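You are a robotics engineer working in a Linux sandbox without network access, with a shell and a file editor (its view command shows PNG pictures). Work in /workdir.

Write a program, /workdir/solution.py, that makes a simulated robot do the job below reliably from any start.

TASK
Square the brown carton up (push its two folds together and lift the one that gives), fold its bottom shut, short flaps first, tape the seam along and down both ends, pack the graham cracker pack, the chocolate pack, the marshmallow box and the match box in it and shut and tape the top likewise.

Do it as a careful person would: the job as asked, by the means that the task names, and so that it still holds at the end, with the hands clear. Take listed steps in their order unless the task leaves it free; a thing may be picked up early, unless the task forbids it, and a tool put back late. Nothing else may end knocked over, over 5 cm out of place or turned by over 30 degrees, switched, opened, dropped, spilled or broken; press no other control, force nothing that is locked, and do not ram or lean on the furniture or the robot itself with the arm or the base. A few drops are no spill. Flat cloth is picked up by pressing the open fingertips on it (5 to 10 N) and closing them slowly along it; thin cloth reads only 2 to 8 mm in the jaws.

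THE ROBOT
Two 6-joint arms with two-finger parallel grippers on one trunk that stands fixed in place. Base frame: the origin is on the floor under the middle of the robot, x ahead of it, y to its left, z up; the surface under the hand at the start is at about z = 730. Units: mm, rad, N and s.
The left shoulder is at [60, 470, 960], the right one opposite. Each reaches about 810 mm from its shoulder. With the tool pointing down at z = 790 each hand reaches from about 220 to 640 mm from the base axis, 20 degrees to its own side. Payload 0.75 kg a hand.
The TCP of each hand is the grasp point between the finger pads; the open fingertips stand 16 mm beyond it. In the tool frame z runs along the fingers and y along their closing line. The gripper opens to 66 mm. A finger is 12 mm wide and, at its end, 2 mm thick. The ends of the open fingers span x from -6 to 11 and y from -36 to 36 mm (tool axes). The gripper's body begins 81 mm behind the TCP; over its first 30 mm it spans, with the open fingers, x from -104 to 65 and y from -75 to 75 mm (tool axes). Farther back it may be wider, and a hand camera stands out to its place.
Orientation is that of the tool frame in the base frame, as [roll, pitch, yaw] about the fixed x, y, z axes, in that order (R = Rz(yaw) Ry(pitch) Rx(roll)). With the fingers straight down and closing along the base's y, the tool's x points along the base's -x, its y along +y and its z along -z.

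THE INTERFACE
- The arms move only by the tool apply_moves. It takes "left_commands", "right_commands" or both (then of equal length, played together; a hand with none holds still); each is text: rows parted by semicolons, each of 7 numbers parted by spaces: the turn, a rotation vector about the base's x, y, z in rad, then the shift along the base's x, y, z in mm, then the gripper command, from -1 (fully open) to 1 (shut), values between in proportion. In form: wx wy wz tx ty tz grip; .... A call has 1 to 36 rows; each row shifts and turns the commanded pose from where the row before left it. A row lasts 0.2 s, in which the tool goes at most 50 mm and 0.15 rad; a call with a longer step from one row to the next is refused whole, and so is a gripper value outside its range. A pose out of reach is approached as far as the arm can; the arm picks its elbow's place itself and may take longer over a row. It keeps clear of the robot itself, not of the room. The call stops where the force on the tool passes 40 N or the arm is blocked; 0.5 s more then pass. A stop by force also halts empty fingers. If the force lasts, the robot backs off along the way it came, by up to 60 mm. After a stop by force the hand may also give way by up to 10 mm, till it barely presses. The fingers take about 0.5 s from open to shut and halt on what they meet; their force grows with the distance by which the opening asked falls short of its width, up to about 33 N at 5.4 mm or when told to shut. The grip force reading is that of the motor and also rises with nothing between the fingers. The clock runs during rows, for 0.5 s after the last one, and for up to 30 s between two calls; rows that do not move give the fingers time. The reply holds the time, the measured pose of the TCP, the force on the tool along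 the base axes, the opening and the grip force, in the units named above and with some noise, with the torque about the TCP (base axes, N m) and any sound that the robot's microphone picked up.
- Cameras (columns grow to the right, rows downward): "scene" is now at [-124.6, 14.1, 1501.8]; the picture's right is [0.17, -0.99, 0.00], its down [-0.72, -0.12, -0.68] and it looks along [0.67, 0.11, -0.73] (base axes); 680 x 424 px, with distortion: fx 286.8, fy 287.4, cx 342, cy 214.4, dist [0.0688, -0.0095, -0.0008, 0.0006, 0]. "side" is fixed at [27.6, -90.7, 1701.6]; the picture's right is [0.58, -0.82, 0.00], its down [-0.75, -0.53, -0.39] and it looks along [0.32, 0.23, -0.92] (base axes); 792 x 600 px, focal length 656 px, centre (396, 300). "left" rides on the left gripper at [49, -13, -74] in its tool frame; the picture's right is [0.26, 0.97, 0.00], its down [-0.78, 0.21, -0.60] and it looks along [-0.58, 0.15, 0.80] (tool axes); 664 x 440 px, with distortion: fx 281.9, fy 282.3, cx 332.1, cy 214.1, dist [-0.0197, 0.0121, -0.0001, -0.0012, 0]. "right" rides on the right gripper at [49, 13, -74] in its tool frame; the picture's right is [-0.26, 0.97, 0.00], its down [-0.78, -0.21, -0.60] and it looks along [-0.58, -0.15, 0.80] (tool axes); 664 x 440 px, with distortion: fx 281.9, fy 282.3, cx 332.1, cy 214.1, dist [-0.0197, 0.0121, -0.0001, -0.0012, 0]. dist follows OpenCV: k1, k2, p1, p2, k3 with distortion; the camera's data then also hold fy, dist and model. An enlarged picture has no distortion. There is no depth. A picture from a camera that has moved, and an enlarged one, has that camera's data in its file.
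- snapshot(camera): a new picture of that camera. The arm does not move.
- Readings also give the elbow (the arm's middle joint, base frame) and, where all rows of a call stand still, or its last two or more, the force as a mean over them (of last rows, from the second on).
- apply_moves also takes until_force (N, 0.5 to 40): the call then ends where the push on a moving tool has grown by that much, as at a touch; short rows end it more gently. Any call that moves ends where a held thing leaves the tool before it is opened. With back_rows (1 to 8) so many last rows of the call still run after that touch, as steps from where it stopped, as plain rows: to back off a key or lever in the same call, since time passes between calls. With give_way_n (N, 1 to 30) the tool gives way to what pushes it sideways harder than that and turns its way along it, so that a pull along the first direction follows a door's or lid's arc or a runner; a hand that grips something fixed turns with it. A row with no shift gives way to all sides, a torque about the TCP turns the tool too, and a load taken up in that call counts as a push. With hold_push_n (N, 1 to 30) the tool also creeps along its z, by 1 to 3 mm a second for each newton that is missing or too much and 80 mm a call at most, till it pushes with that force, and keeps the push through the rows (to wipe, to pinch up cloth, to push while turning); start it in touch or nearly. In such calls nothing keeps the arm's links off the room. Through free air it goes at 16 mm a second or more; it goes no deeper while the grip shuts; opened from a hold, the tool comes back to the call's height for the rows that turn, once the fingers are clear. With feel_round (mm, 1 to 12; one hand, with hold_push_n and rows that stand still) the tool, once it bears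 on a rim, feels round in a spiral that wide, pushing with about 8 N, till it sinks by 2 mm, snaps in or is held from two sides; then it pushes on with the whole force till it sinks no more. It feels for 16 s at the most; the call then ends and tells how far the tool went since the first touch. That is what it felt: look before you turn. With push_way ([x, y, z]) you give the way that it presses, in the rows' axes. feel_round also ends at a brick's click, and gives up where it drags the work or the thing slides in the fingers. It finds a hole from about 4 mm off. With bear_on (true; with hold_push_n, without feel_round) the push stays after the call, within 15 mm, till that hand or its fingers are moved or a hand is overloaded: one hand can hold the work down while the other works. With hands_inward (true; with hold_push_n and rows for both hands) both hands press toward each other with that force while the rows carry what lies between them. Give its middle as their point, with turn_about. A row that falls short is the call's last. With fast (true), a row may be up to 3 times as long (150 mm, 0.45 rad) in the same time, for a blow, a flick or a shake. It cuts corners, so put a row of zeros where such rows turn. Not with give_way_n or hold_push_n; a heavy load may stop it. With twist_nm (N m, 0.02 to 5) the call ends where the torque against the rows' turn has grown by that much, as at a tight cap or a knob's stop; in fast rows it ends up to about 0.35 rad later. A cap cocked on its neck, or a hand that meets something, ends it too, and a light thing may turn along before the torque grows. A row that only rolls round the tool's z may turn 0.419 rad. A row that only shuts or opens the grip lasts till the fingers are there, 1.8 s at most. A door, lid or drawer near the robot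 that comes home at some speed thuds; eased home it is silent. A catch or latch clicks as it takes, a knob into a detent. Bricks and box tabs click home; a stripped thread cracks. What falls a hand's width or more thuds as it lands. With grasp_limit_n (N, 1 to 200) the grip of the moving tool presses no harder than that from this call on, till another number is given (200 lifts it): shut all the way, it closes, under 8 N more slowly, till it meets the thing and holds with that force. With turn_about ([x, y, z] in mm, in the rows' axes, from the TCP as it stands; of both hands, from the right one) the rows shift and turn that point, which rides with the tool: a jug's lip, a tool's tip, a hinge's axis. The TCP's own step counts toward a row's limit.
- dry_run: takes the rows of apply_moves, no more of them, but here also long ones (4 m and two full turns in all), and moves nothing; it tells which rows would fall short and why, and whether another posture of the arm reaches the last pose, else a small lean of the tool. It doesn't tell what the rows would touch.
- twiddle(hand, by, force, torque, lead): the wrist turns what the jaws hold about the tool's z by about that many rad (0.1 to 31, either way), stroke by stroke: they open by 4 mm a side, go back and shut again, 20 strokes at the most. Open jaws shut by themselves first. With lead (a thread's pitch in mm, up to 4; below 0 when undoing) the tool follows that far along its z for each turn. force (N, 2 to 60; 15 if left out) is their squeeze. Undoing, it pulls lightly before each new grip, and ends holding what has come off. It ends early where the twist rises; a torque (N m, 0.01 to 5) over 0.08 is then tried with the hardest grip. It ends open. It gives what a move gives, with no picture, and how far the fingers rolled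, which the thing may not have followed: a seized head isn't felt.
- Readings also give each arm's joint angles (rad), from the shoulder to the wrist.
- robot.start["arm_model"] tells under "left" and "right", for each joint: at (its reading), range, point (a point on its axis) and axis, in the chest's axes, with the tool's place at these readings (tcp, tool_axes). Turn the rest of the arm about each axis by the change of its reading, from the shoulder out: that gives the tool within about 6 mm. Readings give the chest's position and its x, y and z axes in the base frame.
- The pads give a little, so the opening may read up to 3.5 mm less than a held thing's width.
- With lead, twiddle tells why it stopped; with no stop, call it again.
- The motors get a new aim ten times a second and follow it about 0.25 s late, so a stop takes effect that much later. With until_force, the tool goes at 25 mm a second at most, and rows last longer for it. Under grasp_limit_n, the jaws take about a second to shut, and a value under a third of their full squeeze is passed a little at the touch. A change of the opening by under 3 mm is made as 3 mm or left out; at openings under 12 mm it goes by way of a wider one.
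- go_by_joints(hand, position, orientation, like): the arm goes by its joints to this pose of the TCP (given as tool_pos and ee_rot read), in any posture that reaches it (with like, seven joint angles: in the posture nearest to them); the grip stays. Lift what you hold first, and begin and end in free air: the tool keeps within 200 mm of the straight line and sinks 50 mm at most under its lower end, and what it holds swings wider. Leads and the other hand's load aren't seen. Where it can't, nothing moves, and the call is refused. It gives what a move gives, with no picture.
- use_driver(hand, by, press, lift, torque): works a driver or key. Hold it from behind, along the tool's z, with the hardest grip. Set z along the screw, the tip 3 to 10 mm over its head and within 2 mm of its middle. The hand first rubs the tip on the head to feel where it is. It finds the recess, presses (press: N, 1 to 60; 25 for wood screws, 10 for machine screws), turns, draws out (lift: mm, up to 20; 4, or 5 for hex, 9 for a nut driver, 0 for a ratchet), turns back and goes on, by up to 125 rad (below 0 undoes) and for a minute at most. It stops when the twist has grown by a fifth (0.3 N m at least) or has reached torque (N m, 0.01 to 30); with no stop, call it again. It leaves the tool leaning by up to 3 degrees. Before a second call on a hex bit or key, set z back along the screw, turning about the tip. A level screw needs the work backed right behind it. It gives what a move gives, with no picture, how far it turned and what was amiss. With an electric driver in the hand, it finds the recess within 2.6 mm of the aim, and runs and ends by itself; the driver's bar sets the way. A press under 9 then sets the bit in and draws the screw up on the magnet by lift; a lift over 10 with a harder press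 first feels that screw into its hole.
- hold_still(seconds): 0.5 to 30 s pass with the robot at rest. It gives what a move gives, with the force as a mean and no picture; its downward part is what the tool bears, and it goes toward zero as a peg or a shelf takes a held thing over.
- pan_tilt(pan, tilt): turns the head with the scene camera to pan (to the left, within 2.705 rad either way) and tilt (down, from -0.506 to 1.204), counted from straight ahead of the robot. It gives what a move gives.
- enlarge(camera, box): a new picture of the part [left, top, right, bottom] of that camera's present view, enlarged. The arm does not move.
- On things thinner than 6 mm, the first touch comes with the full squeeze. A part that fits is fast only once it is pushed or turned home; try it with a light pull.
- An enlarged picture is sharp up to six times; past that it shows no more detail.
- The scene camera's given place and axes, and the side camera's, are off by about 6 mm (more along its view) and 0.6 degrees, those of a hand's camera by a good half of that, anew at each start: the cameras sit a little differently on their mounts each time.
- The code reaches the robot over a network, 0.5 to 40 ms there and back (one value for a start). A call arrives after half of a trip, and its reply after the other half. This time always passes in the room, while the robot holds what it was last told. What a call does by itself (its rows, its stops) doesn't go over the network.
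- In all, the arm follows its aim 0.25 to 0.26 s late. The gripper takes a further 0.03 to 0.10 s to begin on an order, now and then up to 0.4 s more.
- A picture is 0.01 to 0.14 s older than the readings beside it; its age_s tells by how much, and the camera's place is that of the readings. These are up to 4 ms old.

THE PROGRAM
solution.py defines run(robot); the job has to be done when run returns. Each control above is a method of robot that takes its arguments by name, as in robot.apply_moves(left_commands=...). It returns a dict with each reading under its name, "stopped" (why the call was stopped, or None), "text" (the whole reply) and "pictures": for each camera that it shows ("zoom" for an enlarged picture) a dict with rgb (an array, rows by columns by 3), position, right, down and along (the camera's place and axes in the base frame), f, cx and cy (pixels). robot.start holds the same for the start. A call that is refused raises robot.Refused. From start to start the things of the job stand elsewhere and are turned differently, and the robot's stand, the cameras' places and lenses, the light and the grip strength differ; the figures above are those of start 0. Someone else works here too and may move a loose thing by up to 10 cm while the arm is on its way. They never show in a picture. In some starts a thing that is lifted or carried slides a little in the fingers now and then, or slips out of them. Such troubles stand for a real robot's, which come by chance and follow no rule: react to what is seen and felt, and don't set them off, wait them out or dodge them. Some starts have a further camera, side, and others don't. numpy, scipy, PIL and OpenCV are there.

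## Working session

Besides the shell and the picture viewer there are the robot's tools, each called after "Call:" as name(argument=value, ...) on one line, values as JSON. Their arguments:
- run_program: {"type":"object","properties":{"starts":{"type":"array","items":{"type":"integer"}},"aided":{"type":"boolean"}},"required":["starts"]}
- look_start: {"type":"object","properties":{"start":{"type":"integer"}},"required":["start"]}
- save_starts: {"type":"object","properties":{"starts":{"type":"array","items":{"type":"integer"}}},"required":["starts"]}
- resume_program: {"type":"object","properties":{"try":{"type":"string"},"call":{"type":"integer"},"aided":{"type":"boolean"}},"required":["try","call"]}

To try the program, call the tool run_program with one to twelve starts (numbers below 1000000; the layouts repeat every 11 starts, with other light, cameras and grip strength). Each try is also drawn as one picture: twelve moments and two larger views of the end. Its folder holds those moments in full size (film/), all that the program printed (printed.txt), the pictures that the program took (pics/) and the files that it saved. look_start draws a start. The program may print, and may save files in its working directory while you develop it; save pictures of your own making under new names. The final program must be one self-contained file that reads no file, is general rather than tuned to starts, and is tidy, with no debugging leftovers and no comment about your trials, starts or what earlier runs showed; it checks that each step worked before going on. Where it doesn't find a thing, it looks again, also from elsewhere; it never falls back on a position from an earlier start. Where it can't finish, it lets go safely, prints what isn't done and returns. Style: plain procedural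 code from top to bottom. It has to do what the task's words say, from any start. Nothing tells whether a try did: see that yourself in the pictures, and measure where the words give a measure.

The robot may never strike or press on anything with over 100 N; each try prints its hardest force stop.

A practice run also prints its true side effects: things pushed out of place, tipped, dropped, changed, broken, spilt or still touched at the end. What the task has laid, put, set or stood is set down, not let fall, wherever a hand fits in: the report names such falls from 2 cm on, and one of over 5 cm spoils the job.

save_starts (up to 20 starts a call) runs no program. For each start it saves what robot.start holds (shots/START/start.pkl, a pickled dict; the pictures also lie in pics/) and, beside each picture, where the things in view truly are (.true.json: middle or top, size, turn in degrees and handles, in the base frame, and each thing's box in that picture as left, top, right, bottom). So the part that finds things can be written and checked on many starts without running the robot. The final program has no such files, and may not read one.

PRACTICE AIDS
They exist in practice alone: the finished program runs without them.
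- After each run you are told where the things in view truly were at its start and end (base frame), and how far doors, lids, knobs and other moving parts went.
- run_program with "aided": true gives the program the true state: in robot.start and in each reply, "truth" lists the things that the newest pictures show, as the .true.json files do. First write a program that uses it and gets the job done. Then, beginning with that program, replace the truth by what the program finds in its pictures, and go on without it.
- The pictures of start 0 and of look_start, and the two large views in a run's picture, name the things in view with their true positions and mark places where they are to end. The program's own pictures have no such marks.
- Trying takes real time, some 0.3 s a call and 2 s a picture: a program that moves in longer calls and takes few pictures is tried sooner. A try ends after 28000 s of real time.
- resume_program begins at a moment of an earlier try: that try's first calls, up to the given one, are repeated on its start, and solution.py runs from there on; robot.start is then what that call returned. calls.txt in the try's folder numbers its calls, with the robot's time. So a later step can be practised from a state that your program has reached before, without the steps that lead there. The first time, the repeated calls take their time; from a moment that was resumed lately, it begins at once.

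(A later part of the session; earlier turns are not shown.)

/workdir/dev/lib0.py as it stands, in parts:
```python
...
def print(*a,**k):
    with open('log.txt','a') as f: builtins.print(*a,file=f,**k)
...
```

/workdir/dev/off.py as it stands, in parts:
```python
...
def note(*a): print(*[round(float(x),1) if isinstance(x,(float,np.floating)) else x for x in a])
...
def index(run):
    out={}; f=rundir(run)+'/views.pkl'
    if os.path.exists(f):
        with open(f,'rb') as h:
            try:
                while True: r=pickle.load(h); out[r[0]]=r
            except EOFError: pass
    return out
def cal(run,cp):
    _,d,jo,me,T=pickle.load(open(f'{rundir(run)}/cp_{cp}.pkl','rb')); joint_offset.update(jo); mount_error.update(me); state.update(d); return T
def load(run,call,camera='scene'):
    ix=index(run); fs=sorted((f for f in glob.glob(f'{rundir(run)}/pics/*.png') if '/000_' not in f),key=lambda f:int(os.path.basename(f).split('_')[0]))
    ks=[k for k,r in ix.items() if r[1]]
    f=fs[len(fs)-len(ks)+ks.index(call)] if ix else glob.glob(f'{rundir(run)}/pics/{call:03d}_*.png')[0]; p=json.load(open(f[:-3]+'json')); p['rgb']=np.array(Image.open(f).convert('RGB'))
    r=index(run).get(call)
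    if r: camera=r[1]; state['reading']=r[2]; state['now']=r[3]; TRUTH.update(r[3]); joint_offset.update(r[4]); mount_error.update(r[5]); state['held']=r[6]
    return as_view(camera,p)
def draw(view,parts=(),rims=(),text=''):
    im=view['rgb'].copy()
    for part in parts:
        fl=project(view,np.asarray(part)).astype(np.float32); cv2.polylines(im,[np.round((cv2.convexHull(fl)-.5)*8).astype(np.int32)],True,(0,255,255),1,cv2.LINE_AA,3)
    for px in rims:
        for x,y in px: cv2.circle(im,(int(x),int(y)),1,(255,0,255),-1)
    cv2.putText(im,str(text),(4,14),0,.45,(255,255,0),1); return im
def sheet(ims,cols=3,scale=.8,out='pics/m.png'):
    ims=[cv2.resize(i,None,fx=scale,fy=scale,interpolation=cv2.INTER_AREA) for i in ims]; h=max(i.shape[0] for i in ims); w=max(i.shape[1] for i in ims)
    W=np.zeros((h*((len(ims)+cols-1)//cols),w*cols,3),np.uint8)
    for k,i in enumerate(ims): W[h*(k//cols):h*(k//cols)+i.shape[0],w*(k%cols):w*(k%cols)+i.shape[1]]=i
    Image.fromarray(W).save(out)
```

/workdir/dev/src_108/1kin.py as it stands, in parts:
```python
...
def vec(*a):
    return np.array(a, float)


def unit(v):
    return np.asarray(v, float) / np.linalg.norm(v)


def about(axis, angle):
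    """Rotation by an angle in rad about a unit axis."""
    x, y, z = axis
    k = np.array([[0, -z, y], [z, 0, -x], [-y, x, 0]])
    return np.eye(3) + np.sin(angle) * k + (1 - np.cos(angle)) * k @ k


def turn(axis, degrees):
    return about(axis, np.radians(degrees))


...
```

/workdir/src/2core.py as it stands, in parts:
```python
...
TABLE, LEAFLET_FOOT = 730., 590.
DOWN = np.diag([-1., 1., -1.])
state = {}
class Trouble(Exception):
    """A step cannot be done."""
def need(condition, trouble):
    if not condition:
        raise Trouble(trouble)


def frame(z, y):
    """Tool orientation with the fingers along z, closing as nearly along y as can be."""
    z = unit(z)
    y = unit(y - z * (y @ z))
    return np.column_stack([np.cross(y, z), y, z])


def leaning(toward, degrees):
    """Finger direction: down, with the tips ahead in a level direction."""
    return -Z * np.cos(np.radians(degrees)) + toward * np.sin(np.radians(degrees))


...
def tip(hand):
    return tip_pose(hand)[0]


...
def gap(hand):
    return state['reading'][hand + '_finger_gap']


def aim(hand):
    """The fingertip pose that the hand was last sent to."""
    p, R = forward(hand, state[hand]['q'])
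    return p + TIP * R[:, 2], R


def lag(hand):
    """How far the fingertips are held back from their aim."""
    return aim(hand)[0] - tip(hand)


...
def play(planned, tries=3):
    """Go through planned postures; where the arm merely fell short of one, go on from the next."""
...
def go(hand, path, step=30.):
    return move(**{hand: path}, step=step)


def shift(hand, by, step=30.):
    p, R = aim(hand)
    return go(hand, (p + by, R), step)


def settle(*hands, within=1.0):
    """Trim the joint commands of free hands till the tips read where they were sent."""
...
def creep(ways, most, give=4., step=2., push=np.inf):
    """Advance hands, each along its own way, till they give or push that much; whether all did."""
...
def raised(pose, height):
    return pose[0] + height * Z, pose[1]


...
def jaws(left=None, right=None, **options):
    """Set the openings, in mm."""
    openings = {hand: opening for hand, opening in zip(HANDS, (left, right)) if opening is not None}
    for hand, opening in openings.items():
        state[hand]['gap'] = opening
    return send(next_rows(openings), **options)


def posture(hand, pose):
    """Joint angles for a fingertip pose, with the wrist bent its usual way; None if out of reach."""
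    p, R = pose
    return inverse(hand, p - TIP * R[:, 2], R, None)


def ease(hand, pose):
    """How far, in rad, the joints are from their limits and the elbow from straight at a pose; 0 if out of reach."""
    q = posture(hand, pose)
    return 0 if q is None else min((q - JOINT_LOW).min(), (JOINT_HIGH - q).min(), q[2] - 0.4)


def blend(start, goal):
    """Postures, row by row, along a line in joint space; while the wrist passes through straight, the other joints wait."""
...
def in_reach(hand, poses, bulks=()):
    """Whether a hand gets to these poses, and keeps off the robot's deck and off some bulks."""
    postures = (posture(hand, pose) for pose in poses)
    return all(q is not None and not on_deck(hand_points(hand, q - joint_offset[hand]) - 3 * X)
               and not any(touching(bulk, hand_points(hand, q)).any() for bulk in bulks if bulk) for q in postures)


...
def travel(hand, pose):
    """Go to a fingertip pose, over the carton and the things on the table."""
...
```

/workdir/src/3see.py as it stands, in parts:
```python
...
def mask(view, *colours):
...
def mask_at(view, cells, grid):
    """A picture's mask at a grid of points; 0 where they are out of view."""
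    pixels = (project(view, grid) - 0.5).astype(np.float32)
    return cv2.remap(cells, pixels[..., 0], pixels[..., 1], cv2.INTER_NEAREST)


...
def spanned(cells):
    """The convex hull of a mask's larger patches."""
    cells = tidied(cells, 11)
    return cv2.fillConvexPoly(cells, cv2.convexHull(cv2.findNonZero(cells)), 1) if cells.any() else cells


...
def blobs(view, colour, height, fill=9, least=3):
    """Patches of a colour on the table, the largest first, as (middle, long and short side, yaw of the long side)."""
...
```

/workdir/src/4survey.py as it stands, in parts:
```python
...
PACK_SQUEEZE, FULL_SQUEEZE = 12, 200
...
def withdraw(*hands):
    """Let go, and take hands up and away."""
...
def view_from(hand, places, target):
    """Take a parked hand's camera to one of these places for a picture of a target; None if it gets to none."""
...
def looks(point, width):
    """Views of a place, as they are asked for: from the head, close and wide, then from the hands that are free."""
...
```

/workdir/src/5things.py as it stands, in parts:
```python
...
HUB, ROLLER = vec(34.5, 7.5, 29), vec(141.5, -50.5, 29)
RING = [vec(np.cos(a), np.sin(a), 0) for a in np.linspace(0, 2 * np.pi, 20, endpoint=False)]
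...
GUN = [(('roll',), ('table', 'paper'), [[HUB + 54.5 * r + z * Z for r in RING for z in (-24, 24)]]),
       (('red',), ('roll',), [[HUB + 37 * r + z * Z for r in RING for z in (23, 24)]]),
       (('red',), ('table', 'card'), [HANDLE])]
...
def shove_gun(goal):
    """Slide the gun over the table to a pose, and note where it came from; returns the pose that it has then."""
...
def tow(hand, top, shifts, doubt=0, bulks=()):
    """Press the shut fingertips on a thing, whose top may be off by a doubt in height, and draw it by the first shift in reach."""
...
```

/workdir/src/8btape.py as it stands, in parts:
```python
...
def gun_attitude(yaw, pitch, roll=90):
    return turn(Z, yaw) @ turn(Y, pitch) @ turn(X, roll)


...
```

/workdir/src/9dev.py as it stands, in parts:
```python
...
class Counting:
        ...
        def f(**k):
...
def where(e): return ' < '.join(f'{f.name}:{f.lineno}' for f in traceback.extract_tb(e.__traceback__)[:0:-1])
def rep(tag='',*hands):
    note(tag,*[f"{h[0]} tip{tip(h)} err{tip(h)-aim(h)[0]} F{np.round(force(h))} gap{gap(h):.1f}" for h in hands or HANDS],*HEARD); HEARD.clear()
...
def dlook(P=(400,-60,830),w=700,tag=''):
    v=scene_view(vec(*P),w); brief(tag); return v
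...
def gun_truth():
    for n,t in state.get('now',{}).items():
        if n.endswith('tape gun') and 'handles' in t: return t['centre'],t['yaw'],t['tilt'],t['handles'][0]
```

View /workdir/pics/m.png

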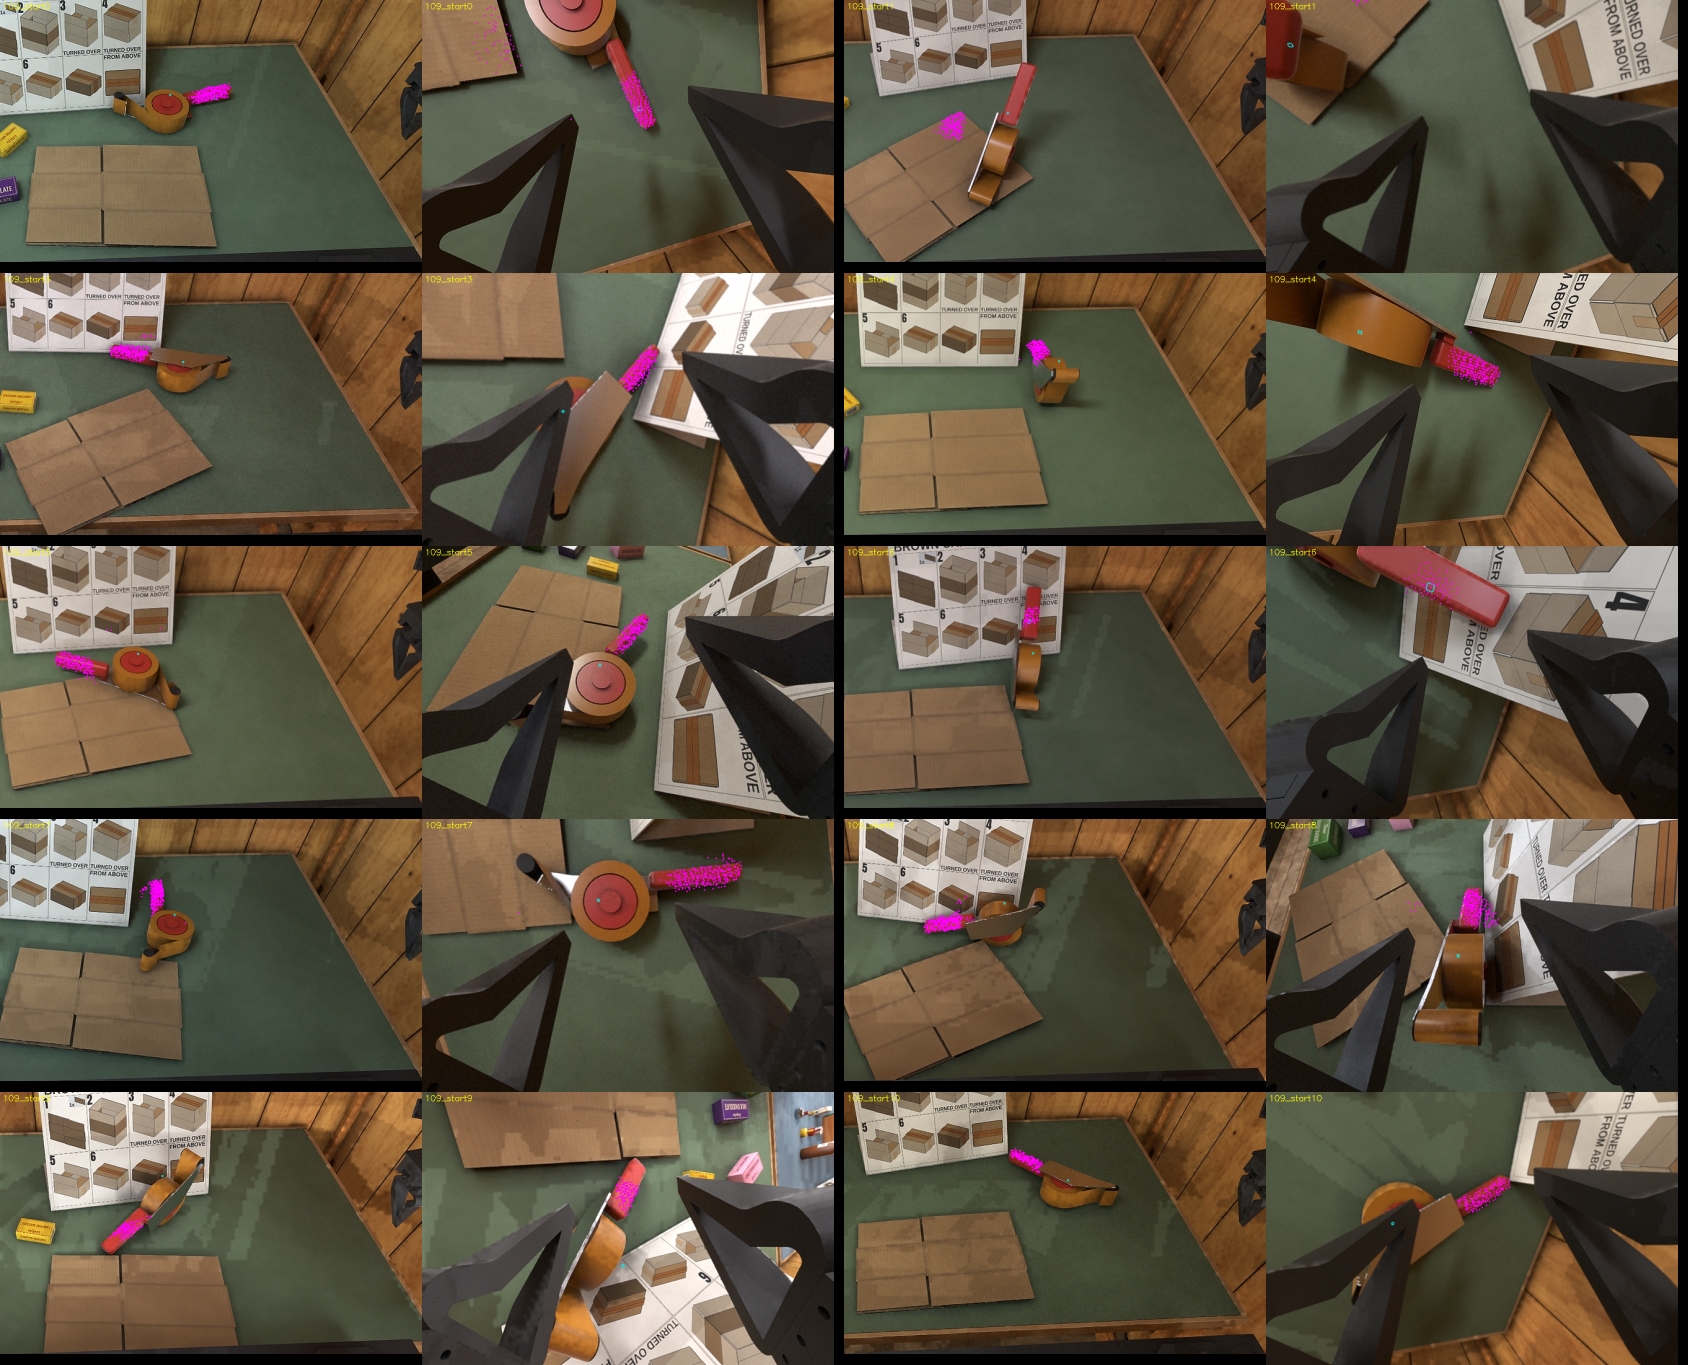

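```bash
cd /workdir; cat > /tmp/fit.py <<'E'
# Colours, and points about the hub that have them: on the roll, on the roller and on the handle.
GUN_MARKS = [(('roll', 'red'), np.array([52 * r + z * Z for r in RING for z in (-22, 22)])),
             (('roll',), np.array([ROLLER - HUB + z * Z for z in (-18, 0, 18)])),
             (('red',), np.array([[x, -18 + y, 29 + z] for x in (-149, -120, -90, -60) for y in (-8, 8) for z in (-12, 12)]) - HUB)]
# The hub's height, the pitch and the roll of the gun at rest: on its plate, on its face, and on edge.
GUN_RESTS = [(29, 0, 0), (29, 0, 180), (55, -21, -90), (55, 15, -90), (55, 45, -90), (55, -8, 90)]


def fit_gun(views, near):
    """The hub's place and the attitude with which the gun covers its colours, and no table or paper, in all views; and a score."""
    votes = []
    for view in views:
        over_table, free = spanned(mask(view, 'table')), mask(view, 'table', 'paper')
        votes += [(view, points, len(points) ** -0.5, cv2.blur(np.float32(mask(view, *colours) & over_table) - free, (3, 3))) for colours, points in GUN_MARKS]

    def scores(guesses):
        attitudes = Rotation.from_euler('ZYX', guesses[:, 3:], degrees=True).as_matrix().transpose(0, 2, 1)
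        return sum(weight * mask_at(view, cells, guesses[:, None, :3] + points @ attitudes).sum(axis=1) for view, points, weight, cells in votes)

    fits, chance = [], np.random.default_rng(0)
    for height, pitch, roll in GUN_RESTS:
        best, spread = np.array([[*near, TABLE + height, 0, pitch, roll]]), vec(90, 90, 0, 180, 0, 0)
        for scale in (1, 0.7, 0.5, 0.3, 0.2, 0.1, 0.05):
            count = 12000 if len(best) == 1 else 1500
            guesses = np.r_[best, best[chance.integers(len(best), size=count)] + spread * chance.normal(size=(count, 6))]
            best, spread = guesses[np.argsort(-scores(guesses))[:int(10 + 50 * scale)]], scale * vec(16, 16, 5, 14, 8, 6)
        fits.append((scores(best[:1])[0] / len(views), best[0]))
    score, best = max(fits, key=lambda fit: fit[0])
    note('   fit', np.array([f[0] for f in fits]), best)
    return best[:3], gun_attitude(*best[3:]), score
E
cat > /tmp/v2.py <<'E'
exec(open('/workdir/dev/off.py').read()); exec(open('/tmp/fit.py').read())
import re,time
ims=[]
for d in sorted(glob.glob('runs/109_*'),key=lambda s:int(s.split('start')[1])):
    r=d[5:]; ix=index(r); ks=[k for k,x in ix.items() if x[1]]
    cal(r,'DROP')
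    ks=ks[:-1]
    k0=max(i for i,k in enumerate(ks) if ix[k][1]=='scene')
    vs=[]; T=None
    for k in ks[k0:]: vs.append(load(r,k)); T=gun_truth() or T
    rough = next((middle for view in vs for middle, *_ in blobs(view, 'red', 35)), None)
    t=time.time()
    hub,G,s=fit_gun(vs,rough)
    c=hub+G@(29*Z-HUB)
    print(r,round(time.time()-t,1),'centre err',c-T[0],'handle err',c+G@vec(-94,-18,0)-T[3],'tilt',round(np.degrees(np.arccos(G[2,2]))),T[2],'rough',rough-hub[:2])
    parts=[hub+(np.array(p[0])-HUB)@G.T for *_,p in GUN]
    for v in (vs[0],vs[-3] if len(vs)>3 else vs[-1]):
        ims.append(draw(v,parts=parts,text=r))
sheet(ims,4,.62)
E
python3 -W ignore /tmp/v2.py
```

```text
   fit [7.2 5.1 5.5 5.3 5.5 5.1] [ 613.9 -243.9  757.7 -258.2   -0.3   -3.2]
109_start0 3.9 centre err [ 7.2  9.8 -1. ] handle err [ 8.   9.5 -0.6] tilt 3 0 rough [  41.5 -127. ]
   fit [3.9 3.5 4.1 4.6 4.4 3.5] [ 454.8 -196.6  788.9  151.5   48.6  -91. ]
109_start1 3.9 centre err [-4.1  3.1 -5.3] handle err [-6.4  4.6 -2.9] tilt 91 91 rough [212.2 -94.1]
   fit [3.1 5.9 4.  3.8 2.2 2.7] [ 659.9 -293.6  752.5  248.    -1.8  172. ]
109_start3 4.1 centre err [-13.3  -8.4  -6.6] handle err [-11.6  -9.   -6. ] tilt 172 175 rough [ 49.6 109.7]
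   fit [4.4 4.1 7.3 4.6 3.2 5. ] [ 594.2 -338.7  788.  -183.3  -23.1  -90.7]
109_start4 3.9 centre err [3.8 0.2 2.4] handle err [ 4.1  0.7 -1. ] tilt 91 90 rough [129.8  -9.2]
   fit [6.3 3.8 4.1 2.9 2.9 3.9] [ 559.2 -167.7  759.2 -110.6    4.6    2.4]
109_start5 4.2 centre err [-3.7 -9.9 -7.3] handle err [-3.6 -9.8 -3.4] tilt 5 2 rough [ 20.7 130.4]
   fit [2.8 2.4 2.5 3.4 3.3 2.4] [ 551.2 -273.7  782.1 -191.5   20.1  -91.8]
109_start6 4.0 centre err [ 3.3 -1.8 -6. ] handle err [  7.7  -3.8 -12.8] tilt 92 90 rough [203.1 -57.2]
   fit [8.5 5.2 8.  7.7 4.3 6.1] [ 594.4 -253.1  759.6 -186.1   -1.4   -7.3]
109_start7 3.9 centre err [-0.5  0.6 -2.3] handle err [-0.1  2.3  1.6] tilt 7 3 rough [ 22.6 -12.9]
   fit [3.5 3.1 6.2 2.3 2.7 2.6] [ 591.6 -213.9  786.4 -105.3  -21.7 -110. ]
109_start8 3.9 centre err [-13.8   2.9   1.2] handle err [-3.1  0.5 -0.9] tilt 109 90 rough [ 38.8 113.2]
   fit [2.6 1.9 2.  0.  0.3 2.5] [380.1 -88.2 752.8 152.2  -6.4 -25.1]
109_start9 3.9 centre err [-151.   111.6  -26.9] handle err [ -3.    7.1 -12.8] tilt 26 90 rough [132.2 -54.4]
   fit [4.3 6.6 4.1 0.  1.4 3. ] [ 670.3 -403.   746.1 -137.    -1.   170.7]
109_start10 3.9 centre err [  3.6   8.1 -13.7] handle err [  2.4  12.2 -11.3] tilt 171 174 rough [80.7 82. ]
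```

View /workdir/pics/m.png

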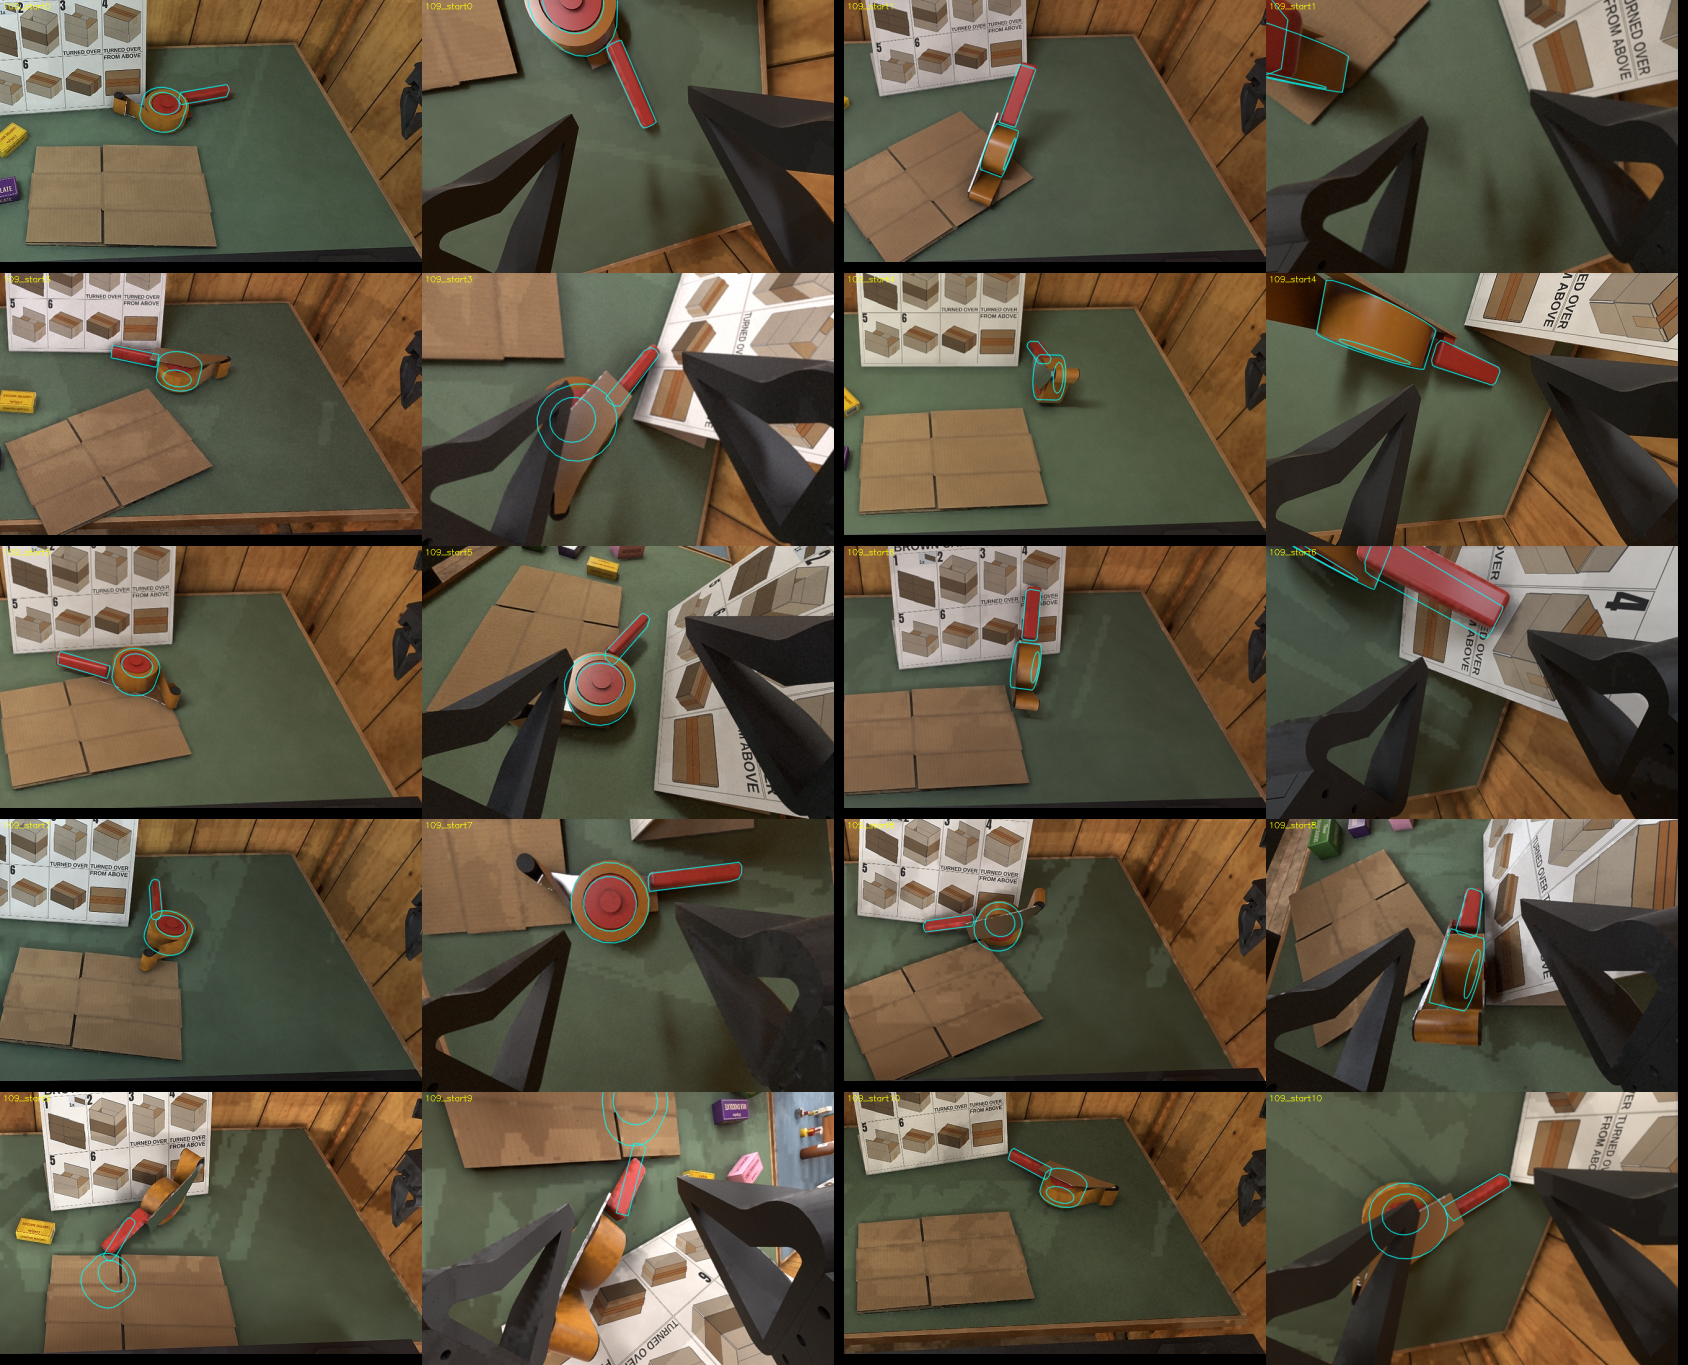

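```bash
cd /workdir; cat > /tmp/v3.py <<'E'
exec(open('/workdir/dev/off.py').read()); exec(open('/tmp/fit.py').read())
r='109_start9'; ix=index(r); ks=[k for k,x in ix.items() if x[1]][:-1]; cal(r,'DROP')
k0=max(i for i,k in enumerate(ks) if ix[k][1]=='scene')
vs=[load(r,k) for k in ks[k0:]]
fit_gun(vs,vec(590,-230))
ims=[]
for v in vs:
    im=v['rgb'].copy(); im[mask(v,'roll')>0]=(255,255,0); im[mask(v,'red')>0]=(255,0,255); im[mask(v,'paper','table')>0]=(0,0,120); im[spanned(mask(v,'table'))==0]//=2; ims+=[v['rgb'],im]
sheet(ims,4,.6)
E
python3 -W ignore /tmp/v3.py
```

```text
   fit [2.5 1.9 2.5 0.  0.1 2.5] [ 593.7 -238.1  782.5  -50.5  -22.   -95.3]
```

View /workdir/pics/m.png

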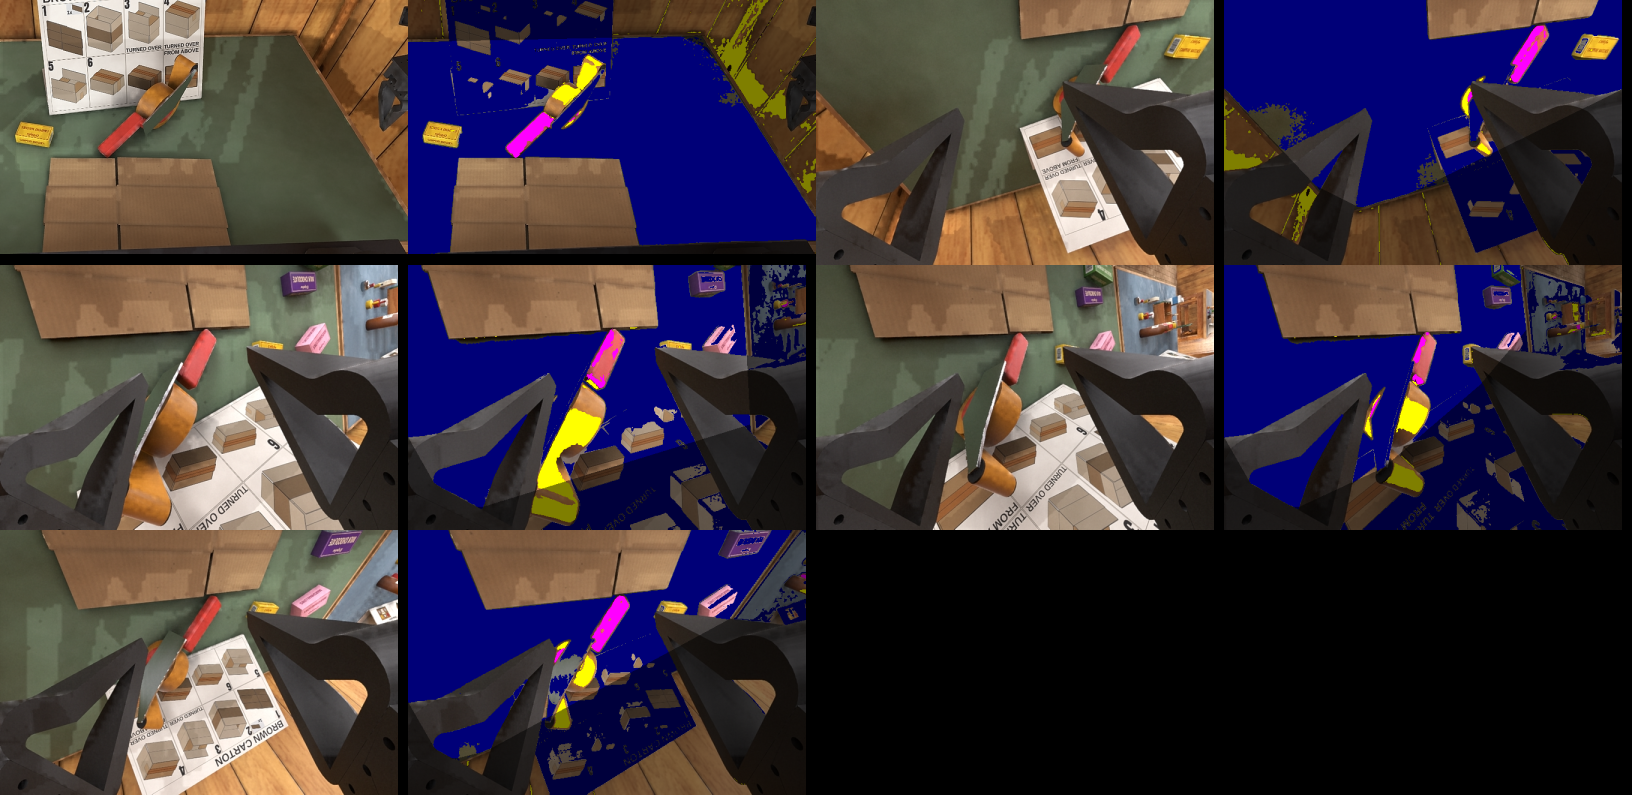

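```bash
cd /workdir; sed -i "s/np.float32(mask(view, \*colours) \& over_table) - free/np.float32(mask(view, *colours) \& over_table) - np.float32(0.3) * free/; s/(('red',), np.array(\[\[x, -18/(('red', 'pink'), np.array([[x, -18/; s/count = 12000/count = 24000/" /tmp/fit.py; python3 -W ignore /tmp/v2.py
```

```text
   fit [7.5 6.4 6.4 6.1 5.8 5.9] [ 618.8 -243.8  752.3   98.8    5.9   10.4]
109_start0 6.1 centre err [10.3  9.3 -4.5] handle err [6.1 7.3 1.9] tilt 12 0 rough [  36.6 -127.2]
   fit [4.1 3.8 4.3 5.  5.  3.7] [ 454.9 -196.   788.2  150.9   48.4  -91.9]
109_start1 5.9 centre err [-4.1  3.4 -6. ] handle err [-6.6  4.1 -3.8] tilt 91 91 rough [212.1 -94.7]
   fit [4.2 6.1 4.9 4.8 2.9 4.1] [ 662.2 -292.1  748.5 -111.4    1.2  172.5]
109_start3 6.0 centre err [-11.3  -6.6  -8.8] handle err [-10.4  -6.6  -3.2] tilt 172 175 rough [ 47.3 108.2]
   fit [5.9 5.8 7.8 7.7 4.3 6.2] [ 593.7 -335.7  789.8  176.   -23.7  -91. ]
109_start4 6.0 centre err [3.2 2.8 3.8] handle err [ 3.3  2.  -0.5] tilt 91 90 rough [130.2 -12.3]
   fit [6.7 4.4 5.2 4.4 4.4 4.8] [ 557.7 -167.8  754.6 -109.7    5.9   -8.3]
109_start5 5.6 centre err [ -5.7 -10.1  -9.8] handle err [ -7.1 -10.3  -0.5] tilt 10 2 rough [ 22.2 130.4]
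   fit [3.9 2.7 3.6 3.9 3.9 3.1] [ 552.  -273.5  780.7 -190.6   19.4  -91.8]
109_start6 5.8 centre err [ 4.5 -1.2 -7.8] handle err [  9.6  -2.  -15.5] tilt 92 90 rough [202.3 -57.3]
   fit [8.7 6.3 8.3 8.  5.4 6.6] [ 595.7 -251.6  757.1 -186.1   -1.6  -10.6]
109_start7 6.1 centre err [ 0.8  2.1 -4.5] handle err [1.2 3.7 0.2] tilt 11 3 rough [ 21.3 -14.4]
   fit [4.4 4.1 6.8 4.9 2.9 4.6] [ 589.4 -220.   793.1 -105.1  -21.9 -111.4]
109_start8 5.8 centre err [-16.   -3.3   7.7] handle err [-5.2 -5.8  5.1] tilt 110 90 rough [ 41.1 119.4]
   fit [4.4 4.5 4.9 4.6 2.2 4.5] [ 591.5 -238.7  785.1  -51.4  -22.8  -92.6]
109_start9 6.1 centre err [ 5.1 -1.3 -0.4] handle err [ 4.4 -2.6 -3.1] tilt 92 90 rough [-79.1  96.1]
   fit [5.1 6.7 5.1 4.8 3.3 4.7] [ 670.2 -405.9  745.1 -136.    -0.3  171.5]
109_start10 6.2 centre err [  3.1   5.7 -14.2] handle err [  1.1  11.2 -10.4] tilt 171 174 rough [80.8 84.9]
```

```bash
cd /workdir; sed -i "s/scale \* vec(16, 16, 5, 14, 8, 6)/scale * vec(16, 16, 2, 14, 2 + 8 * (roll == -90), 1)/" /tmp/fit.py; python3 -W ignore /tmp/v2.py
```

```text
   fit [7.4 6.  6.2 6.  4.9 5.5] [ 615.8 -242.6  757.4 -258.6   -0.4   -1.1]
109_start0 5.7 centre err [ 9.  11.1 -1.7] handle err [ 9.1 10.5 -2.1] tilt 1 0 rough [  39.6 -128.4]
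   fit [3.9 3.3 4.1 5.  5.  3.5] [ 455.1 -197.   790.9  151.4   47.6  -92. ]
109_start1 6.0 centre err [-3.5  2.2 -3.5] handle err [-4.9  2.7 -2. ] tilt 91 91 rough [212.  -93.7]
   fit [4.1 6.  4.5 4.5 2.6 3.7] [ 659.  -293.8  752.5  247.5   -1.8  179.1]
109_start3 6.3 centre err [-13.9  -8.8  -5.7] handle err [-11.3  -9.9  -2.9] tilt 178 175 rough [ 50.5 110. ]
   fit [5.4 5.4 7.8 7.7 4.1 6. ] [ 596.6 -337.6  787.1 -183.   -24.1  -90.5]
109_start4 6.1 centre err [6.1 1.5 0.8] handle err [ 6.1  2.5 -4.2] tilt 90 90 rough [127.4 -10.4]
   fit [6.7 4.4 4.4 4.3 3.7 4.4] [ 556.3 -168.7  759.2 -111.     4.7    1.9]
109_start5 5.9 centre err [ -6.4 -10.9  -7.2] handle err [ -5.7 -10.9  -3.1] tilt 5 2 rough [ 23.6 131.3]
   fit [2.6 2.7 3.8 3.8 3.9 2.6] [ 551.9 -273.9  782.  -190.8   20.1  -91.5]
109_start6 5.5 centre err [ 4.1 -1.7 -6.1] handle err [  8.6  -2.6 -12.9] tilt 91 90 rough [202.4 -56.9]
   fit [8.5 6.2 7.1 7.2 4.7 6.3] [ 596.2 -252.1  760.6 -186.5   -1.5   -0.8]
109_start7 5.8 centre err [ 1.4  1.5 -2.3] handle err [ 1.8  2.8 -0.5] tilt 2 3 rough [ 20.8 -13.9]
   fit [4.2 3.6 6.3 6.2 2.7 4.4] [ 601.9 -222.8  786.7  256.8  -19.7  -90.7]
109_start8 5.8 centre err [-7.  -4.7  3.1] handle err [-5.3 -3.7  5.3] tilt 91 90 rough [ 28.5 122.2]
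   fit [4.3 4.1 4.9 4.9 2.1 4.4] [ 590.8 -238.6  783.4  -51.7  -22.7  -93.1]
109_start9 5.7 centre err [ 4.6 -1.1 -2. ] handle err [ 4.3 -2.1 -4.7] tilt 93 90 rough [-78.5  96. ]
   fit [4.9 6.3 4.6 4.6 3.  4.5] [ 663.8 -404.2  755.5 -139.2   -0.8  177. ]
109_start10 6.1 centre err [-2.2  5.7 -3.4] handle err [-1.3  6.5  1.4] tilt 177 174 rough [87.2 83.2]
```

```bash
cd /workdir; cat > src/8aretrieve.py <<'E'


# ---------------------------------------------------------------- getting the gun back after a fall

# Colours, and points about the hub that have them: on the roll, on the roller and on the handle.
GUN_MARKS = [(('roll', 'red'), np.array([52 * r + z * Z for r in RING for z in (-22, 22)])),
             (('roll',), np.array([ROLLER - HUB + z * Z for z in (-18, 0, 18)])),
             (('red', 'pink'), np.array([[x, y, z] for x in (-149, -120, -90, -60) for y in (-26, -10) for z in (17, 41)]) - HUB)]
# The hub's height, the pitch and the roll of the gun at rest: on its plate, on its face, and on edge.
GUN_RESTS = [(29, 0, 0), (29, 0, 180), (55, -21, -90), (55, 15, -90), (55, 45, -90), (55, -8, 90)]
HANDLE_END = vec(-128, -18, 29)
# A fallen gun is drawn toward a free place, and laid down there with its nose at a spot and its handle along a yaw.
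FREE_PLACE, NOSE_SPOT, LAYING_YAW = vec(450, -440, TABLE), vec(530, -330, TABLE), 62


def fit_gun(views, near):
    """The hub's place and the attitude with which the gun best covers its colours in all views, and no table or paper."""
    votes = [(view, points, np.float32(mask(view, *colours) & spanned(mask(view, 'table'))) - 0.3 * np.float32(mask(view, 'table', 'paper')))
             for view in views for colours, points in GUN_MARKS]

    def scores(guesses):
        attitudes = Rotation.from_euler('ZYX', guesses[:, 3:], degrees=True).inv().as_matrix()
        return sum(mask_at(view, cells, guesses[:, None, :3] + points @ attitudes).sum(axis=1) / len(points) ** 0.5 for view, points, cells in votes)

    fits, chance = [], np.random.default_rng(0)
    for height, pitch, roll in GUN_RESTS:
        guesses = vec(*near[:2], TABLE + height, 0, pitch, roll) + vec(90, 90, 0, 180, 0, 0) * chance.normal(size=(24000, 6))
        for scale in (1, 0.7, 0.5, 0.3, 0.2, 0.1):
            best, spread = guesses[np.argsort(-scores(guesses))[:int(10 + 50 * scale)]], scale * vec(16, 16, 2, 14, 2 + 8 * (roll == -90), 1)
            guesses = np.r_[best, best[chance.integers(len(best), size=1500)] + spread * chance.normal(size=(1500, 6))]
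        fits.append(best[0])
    note('   fit', scores(np.array(fits)) / len(views), fits[np.argmax(scores(np.array(fits)))], gun_truth(), 'call', CALLS[0])
    best = fits[np.argmax(scores(np.array(fits)))]
    need(scores(best[None])[0] > 2 * len(views), 'the tape gun cannot be made out')
    return best[:3], gun_attitude(*best[3:])


def see_fallen_gun():
    views = list(looks(vec(560, -380, TABLE), 750))[1:]
    near = next((middle for view in views for middle, *_ in blobs(view, 'red', 35)), None)
    need(near is not None, 'the tape gun is not in sight')
    hub = fit_gun(views, near)[0]
    for back, aside in ((0, 0), (60, 220)):
        places = [vec(np.clip(hub[0] - back, 260, most), min(hub[1] - aside, -300), 1080) for most in (600, 520, 440, 360)]
        views.append(view_from('right', places, hub))
    return fit_gun(list(filter(None, views)), hub)


def lay_flat(spin, on_edge):
    """Stand the hanging gun on its nose, and tilt it over onto its plate; spin is the tool's roll that turns its face up."""
    way = turn(Z, LAYING_YAW) @ X
    axis = np.cross(way, Z)
    R = turn(axis, 15) @ turn(Z, LAYING_YAW) @ DOWN @ turn(Z, spin)
    goal = posture('right', (NOSE_SPOT + 295 * Z - 50 * way, R))
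    need(play({'right': blend(state['right']['q'], goal)}) and creep({'right': -Z}, 88, give=7, step=4), 'the tape gun does not come down')
    p = tip('right')
    rep('   stood', 'right'); dlook((480, -420, 850), 700)
    nose = p + R[:, 2] * (p[2] - TABLE) / -R[2, 2] - 29 * way
    last, most = (60, 60) if on_edge else (69, 35)
    go('right', [(nose + turn(axis, tilt) @ (p - nose), turn(axis, min(tilt, most)) @ R) for tilt in np.linspace(0, last, 9)], step=10)
    rep('   laid', 'right'); dlook((480, -420, 780), 700)
    jaws(right=66)
    shift('right', 15 * Z - 45 * aim('right')[1][:, 2], step=10)


def hang_gun(pinch, way):
    """Pinch the handle's end lightly, and lift it till the gun hangs over the free place."""
    travel('right', raised(pinch, 90))
    go('right', raised(pinch, 45))
    settle('right')
    need(go('right', pinch, step=6) and lag('right')[2] > -7, 'the fingers came down on something')
    jaws(right=0, grasp_limit_n=10)
    rep('   pinched', 'right'); dlook((550, -420, 780), 800)
    need(17 < gap('right') < 40, 'the fingers missed the handle')
    swing = about(Z, -state['right']['q'][0])
    hanging = [(FREE_PLACE + 325 * Z, swing @ frame(leaning(way, lean), pinch[1][:, 1])) for lean in (0, -15, 0)]
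    need(go('right', hanging, step=12), 'the tape gun slipped')
    jaws(right=0, grasp_limit_n=FULL_SQUEEZE)
    rep('   hangs', 'right'); dlook((450, -420, 880), 700)


def retrieve_gun():
    """Hang a fallen gun by its handle and lay it down the right way up, or else draw it nearer."""
    hub, attitude = see_fallen_gun()
    way, on_edge = unit(attitude[:, 0] * vec(1, 1, 0)), abs(attitude[2, 2]) < 0.6
    end, top = hub + attitude @ (HANDLE_END - HUB) - 18 * Z, hub + (55 if on_edge else 26) * Z
    bulks = [state['bulk'], (np.r_[hub[:2], TABLE], way, vec(45, 45, top[2] - TABLE))]
    pinches = ((np.maximum(end, TABLE * Z + 6 * Z - 1000 * (X + Y)), frame(leaning(way, lean), flip * np.cross(way, Z)))
               for flip in (1, -1) for lean in (0, 15, -15, 30, -30))
    pinch = next((pose for pose in pinches if ease('right', pose) > 0.1 and in_reach('right', [pose, raised(pose, 90)], bulks)), None)
    if pinch is None:
        toward = unit((FREE_PLACE - top) * vec(1, 1, 0))
        tow('right', top, [170 * turn(Z, aside) @ toward for aside in (0, 30, -30, 60, -60)], 8, bulks[:1])
    else:
        note('   pinch', pinch[0], 'tool', pinch[1][:, 2] * 100)
        hang_gun(pinch, way)
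        # The face of a gun that lay flat swings forward as it hangs; that of one on edge stays to its side.
        face = (attitude[:, 2] if on_edge else attitude[2, 2] * way) @ frame(-Z, pinch[1][:, 1])
        lay_flat(np.round(np.degrees(np.arctan2(face[1], -face[0])) / 90) * 90, on_edge)


def bring_gun(goal):
    """Get the gun to lie at a pose, from wherever it is; returns the pose that it has then."""
    for step in [lambda: shove_gun(goal), retrieve_gun] * 6 + [lambda: shove_gun(goal)]:
        try:
            pose = step()
            if pose is not None:
                return pose
        except Trouble as trouble:
            note('   TROUBLE', repr(trouble), where(trouble))
            print('Going after the tape gun, as %s.' % trouble)
        withdraw('right')
    raise Trouble('the tape gun cannot be got back')
E
cat /tmp/k3.py; grep -n "TAPE_STATION\|UPENDED =" src/*.py | head -5
```

```text
exec(open('/workdir/dev/off.py').read())
np.set_printoptions(precision=2)
def note(*a): pass
stands(box=TAPE_STATION[UPENDED]+vec(10,0,0),rim=UPENDED,short=90,long=90)
# laying paths
way = turn(Z, LAYING_YAW) @ X; axis = np.cross(way, Z)
for spin,edge in ((0,0),(180,0),(90,1)):
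  for H in (235,255,275):
    R = turn(axis, 15) @ turn(Z, LAYING_YAW) @ DOWN @ turn(Z, spin)
    st=(NOSE_SPOT + 295 * Z - 50 * way, R); goal=posture('right',st)
    p=st[0]-(295-H)*Z; nose = p + R[:, 2] * (p[2] - TABLE) / -R[2, 2] - 29 * way
    last, most = (60, 60) if edge else (69, 35)
    path=[(nose + turn(axis, tilt) @ (p - nose), turn(axis, min(tilt, most)) @ R) for tilt in np.linspace(0, last, 9)]
    path.append((path[-1][0]+15*Z-45*path[-1][1][:,2],path[-1][1])); path.append(raised(path[-1],70))
    pl=plan({'right':path},10,{'right':goal})
    if not pl: print(spin,H,'fail',goal); continue
    Q=np.array(pl['right'])
    print(spin,H,goal,'nose',nose,'end',path[-3][0],'margin %.2f'%min((Q-JOINT_LOW).min(),(JOINT_HIGH-Q).min()),'low %.0f'%(min(hand_points('right',q)[:,2].min() for q in Q)-TABLE))
# pinch -> hang -> blend
bad=0;tot=0;none=0;lo=999;ymax=-999
for x in range(260,700,60):
  for y in range(-620,-260,70):
    for yaw in range(0,360,30):
        w=turn(Z,yaw)@X; end=vec(x,y,TABLE+29); top=end+160*w+24*Z
        if top[1]>-270 or top[0]<250: continue
        handle=np.array([end+t*w+s*np.cross(Z,w) for t in range(-25,60,2) for s in (-8,0,8)])
        pinch,wy=handle_pinch(top,handle); tot+=1
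        if pinch is None: none+=1; continue
        hanging = [(FREE_PLACE + 325 * Z, about(Z,-posture('right',pinch)[0])@frame(leaning(wy, lean), pinch[1][:, 1])) for lean in (0, -15, 0)]
        pl=plan({'right':[pinch]+hanging},12,{'right':posture('right',raised(pinch,90))})
        if not pl: bad+=1; print('bad',x,y,yaw,posture('right',pinch)); continue
        for spin in (0,90,180):
            R = turn(axis, 15) @ turn(Z, LAYING_YAW) @ DOWN @ turn(Z, spin)
            for q in blend(pl['right'][-1],posture('right',(NOSE_SPOT + 295 * Z - 50 * way, R))):
                p,R_=forward('right',q); e=p+(16+275)*R_[:,2]; lo=min(lo,e[2]-TABLE); ymax=max(ymax,e[1])
print(tot,none,bad,lo,ymax)
src/7flaps.py:9:TAPE_STATION = {UPENDED: vec(365, -120, -12), UPRIGHT: vec(400, -115, -12)}
src/7flaps.py:191:    station = TAPE_STATION[state['rim']]
```

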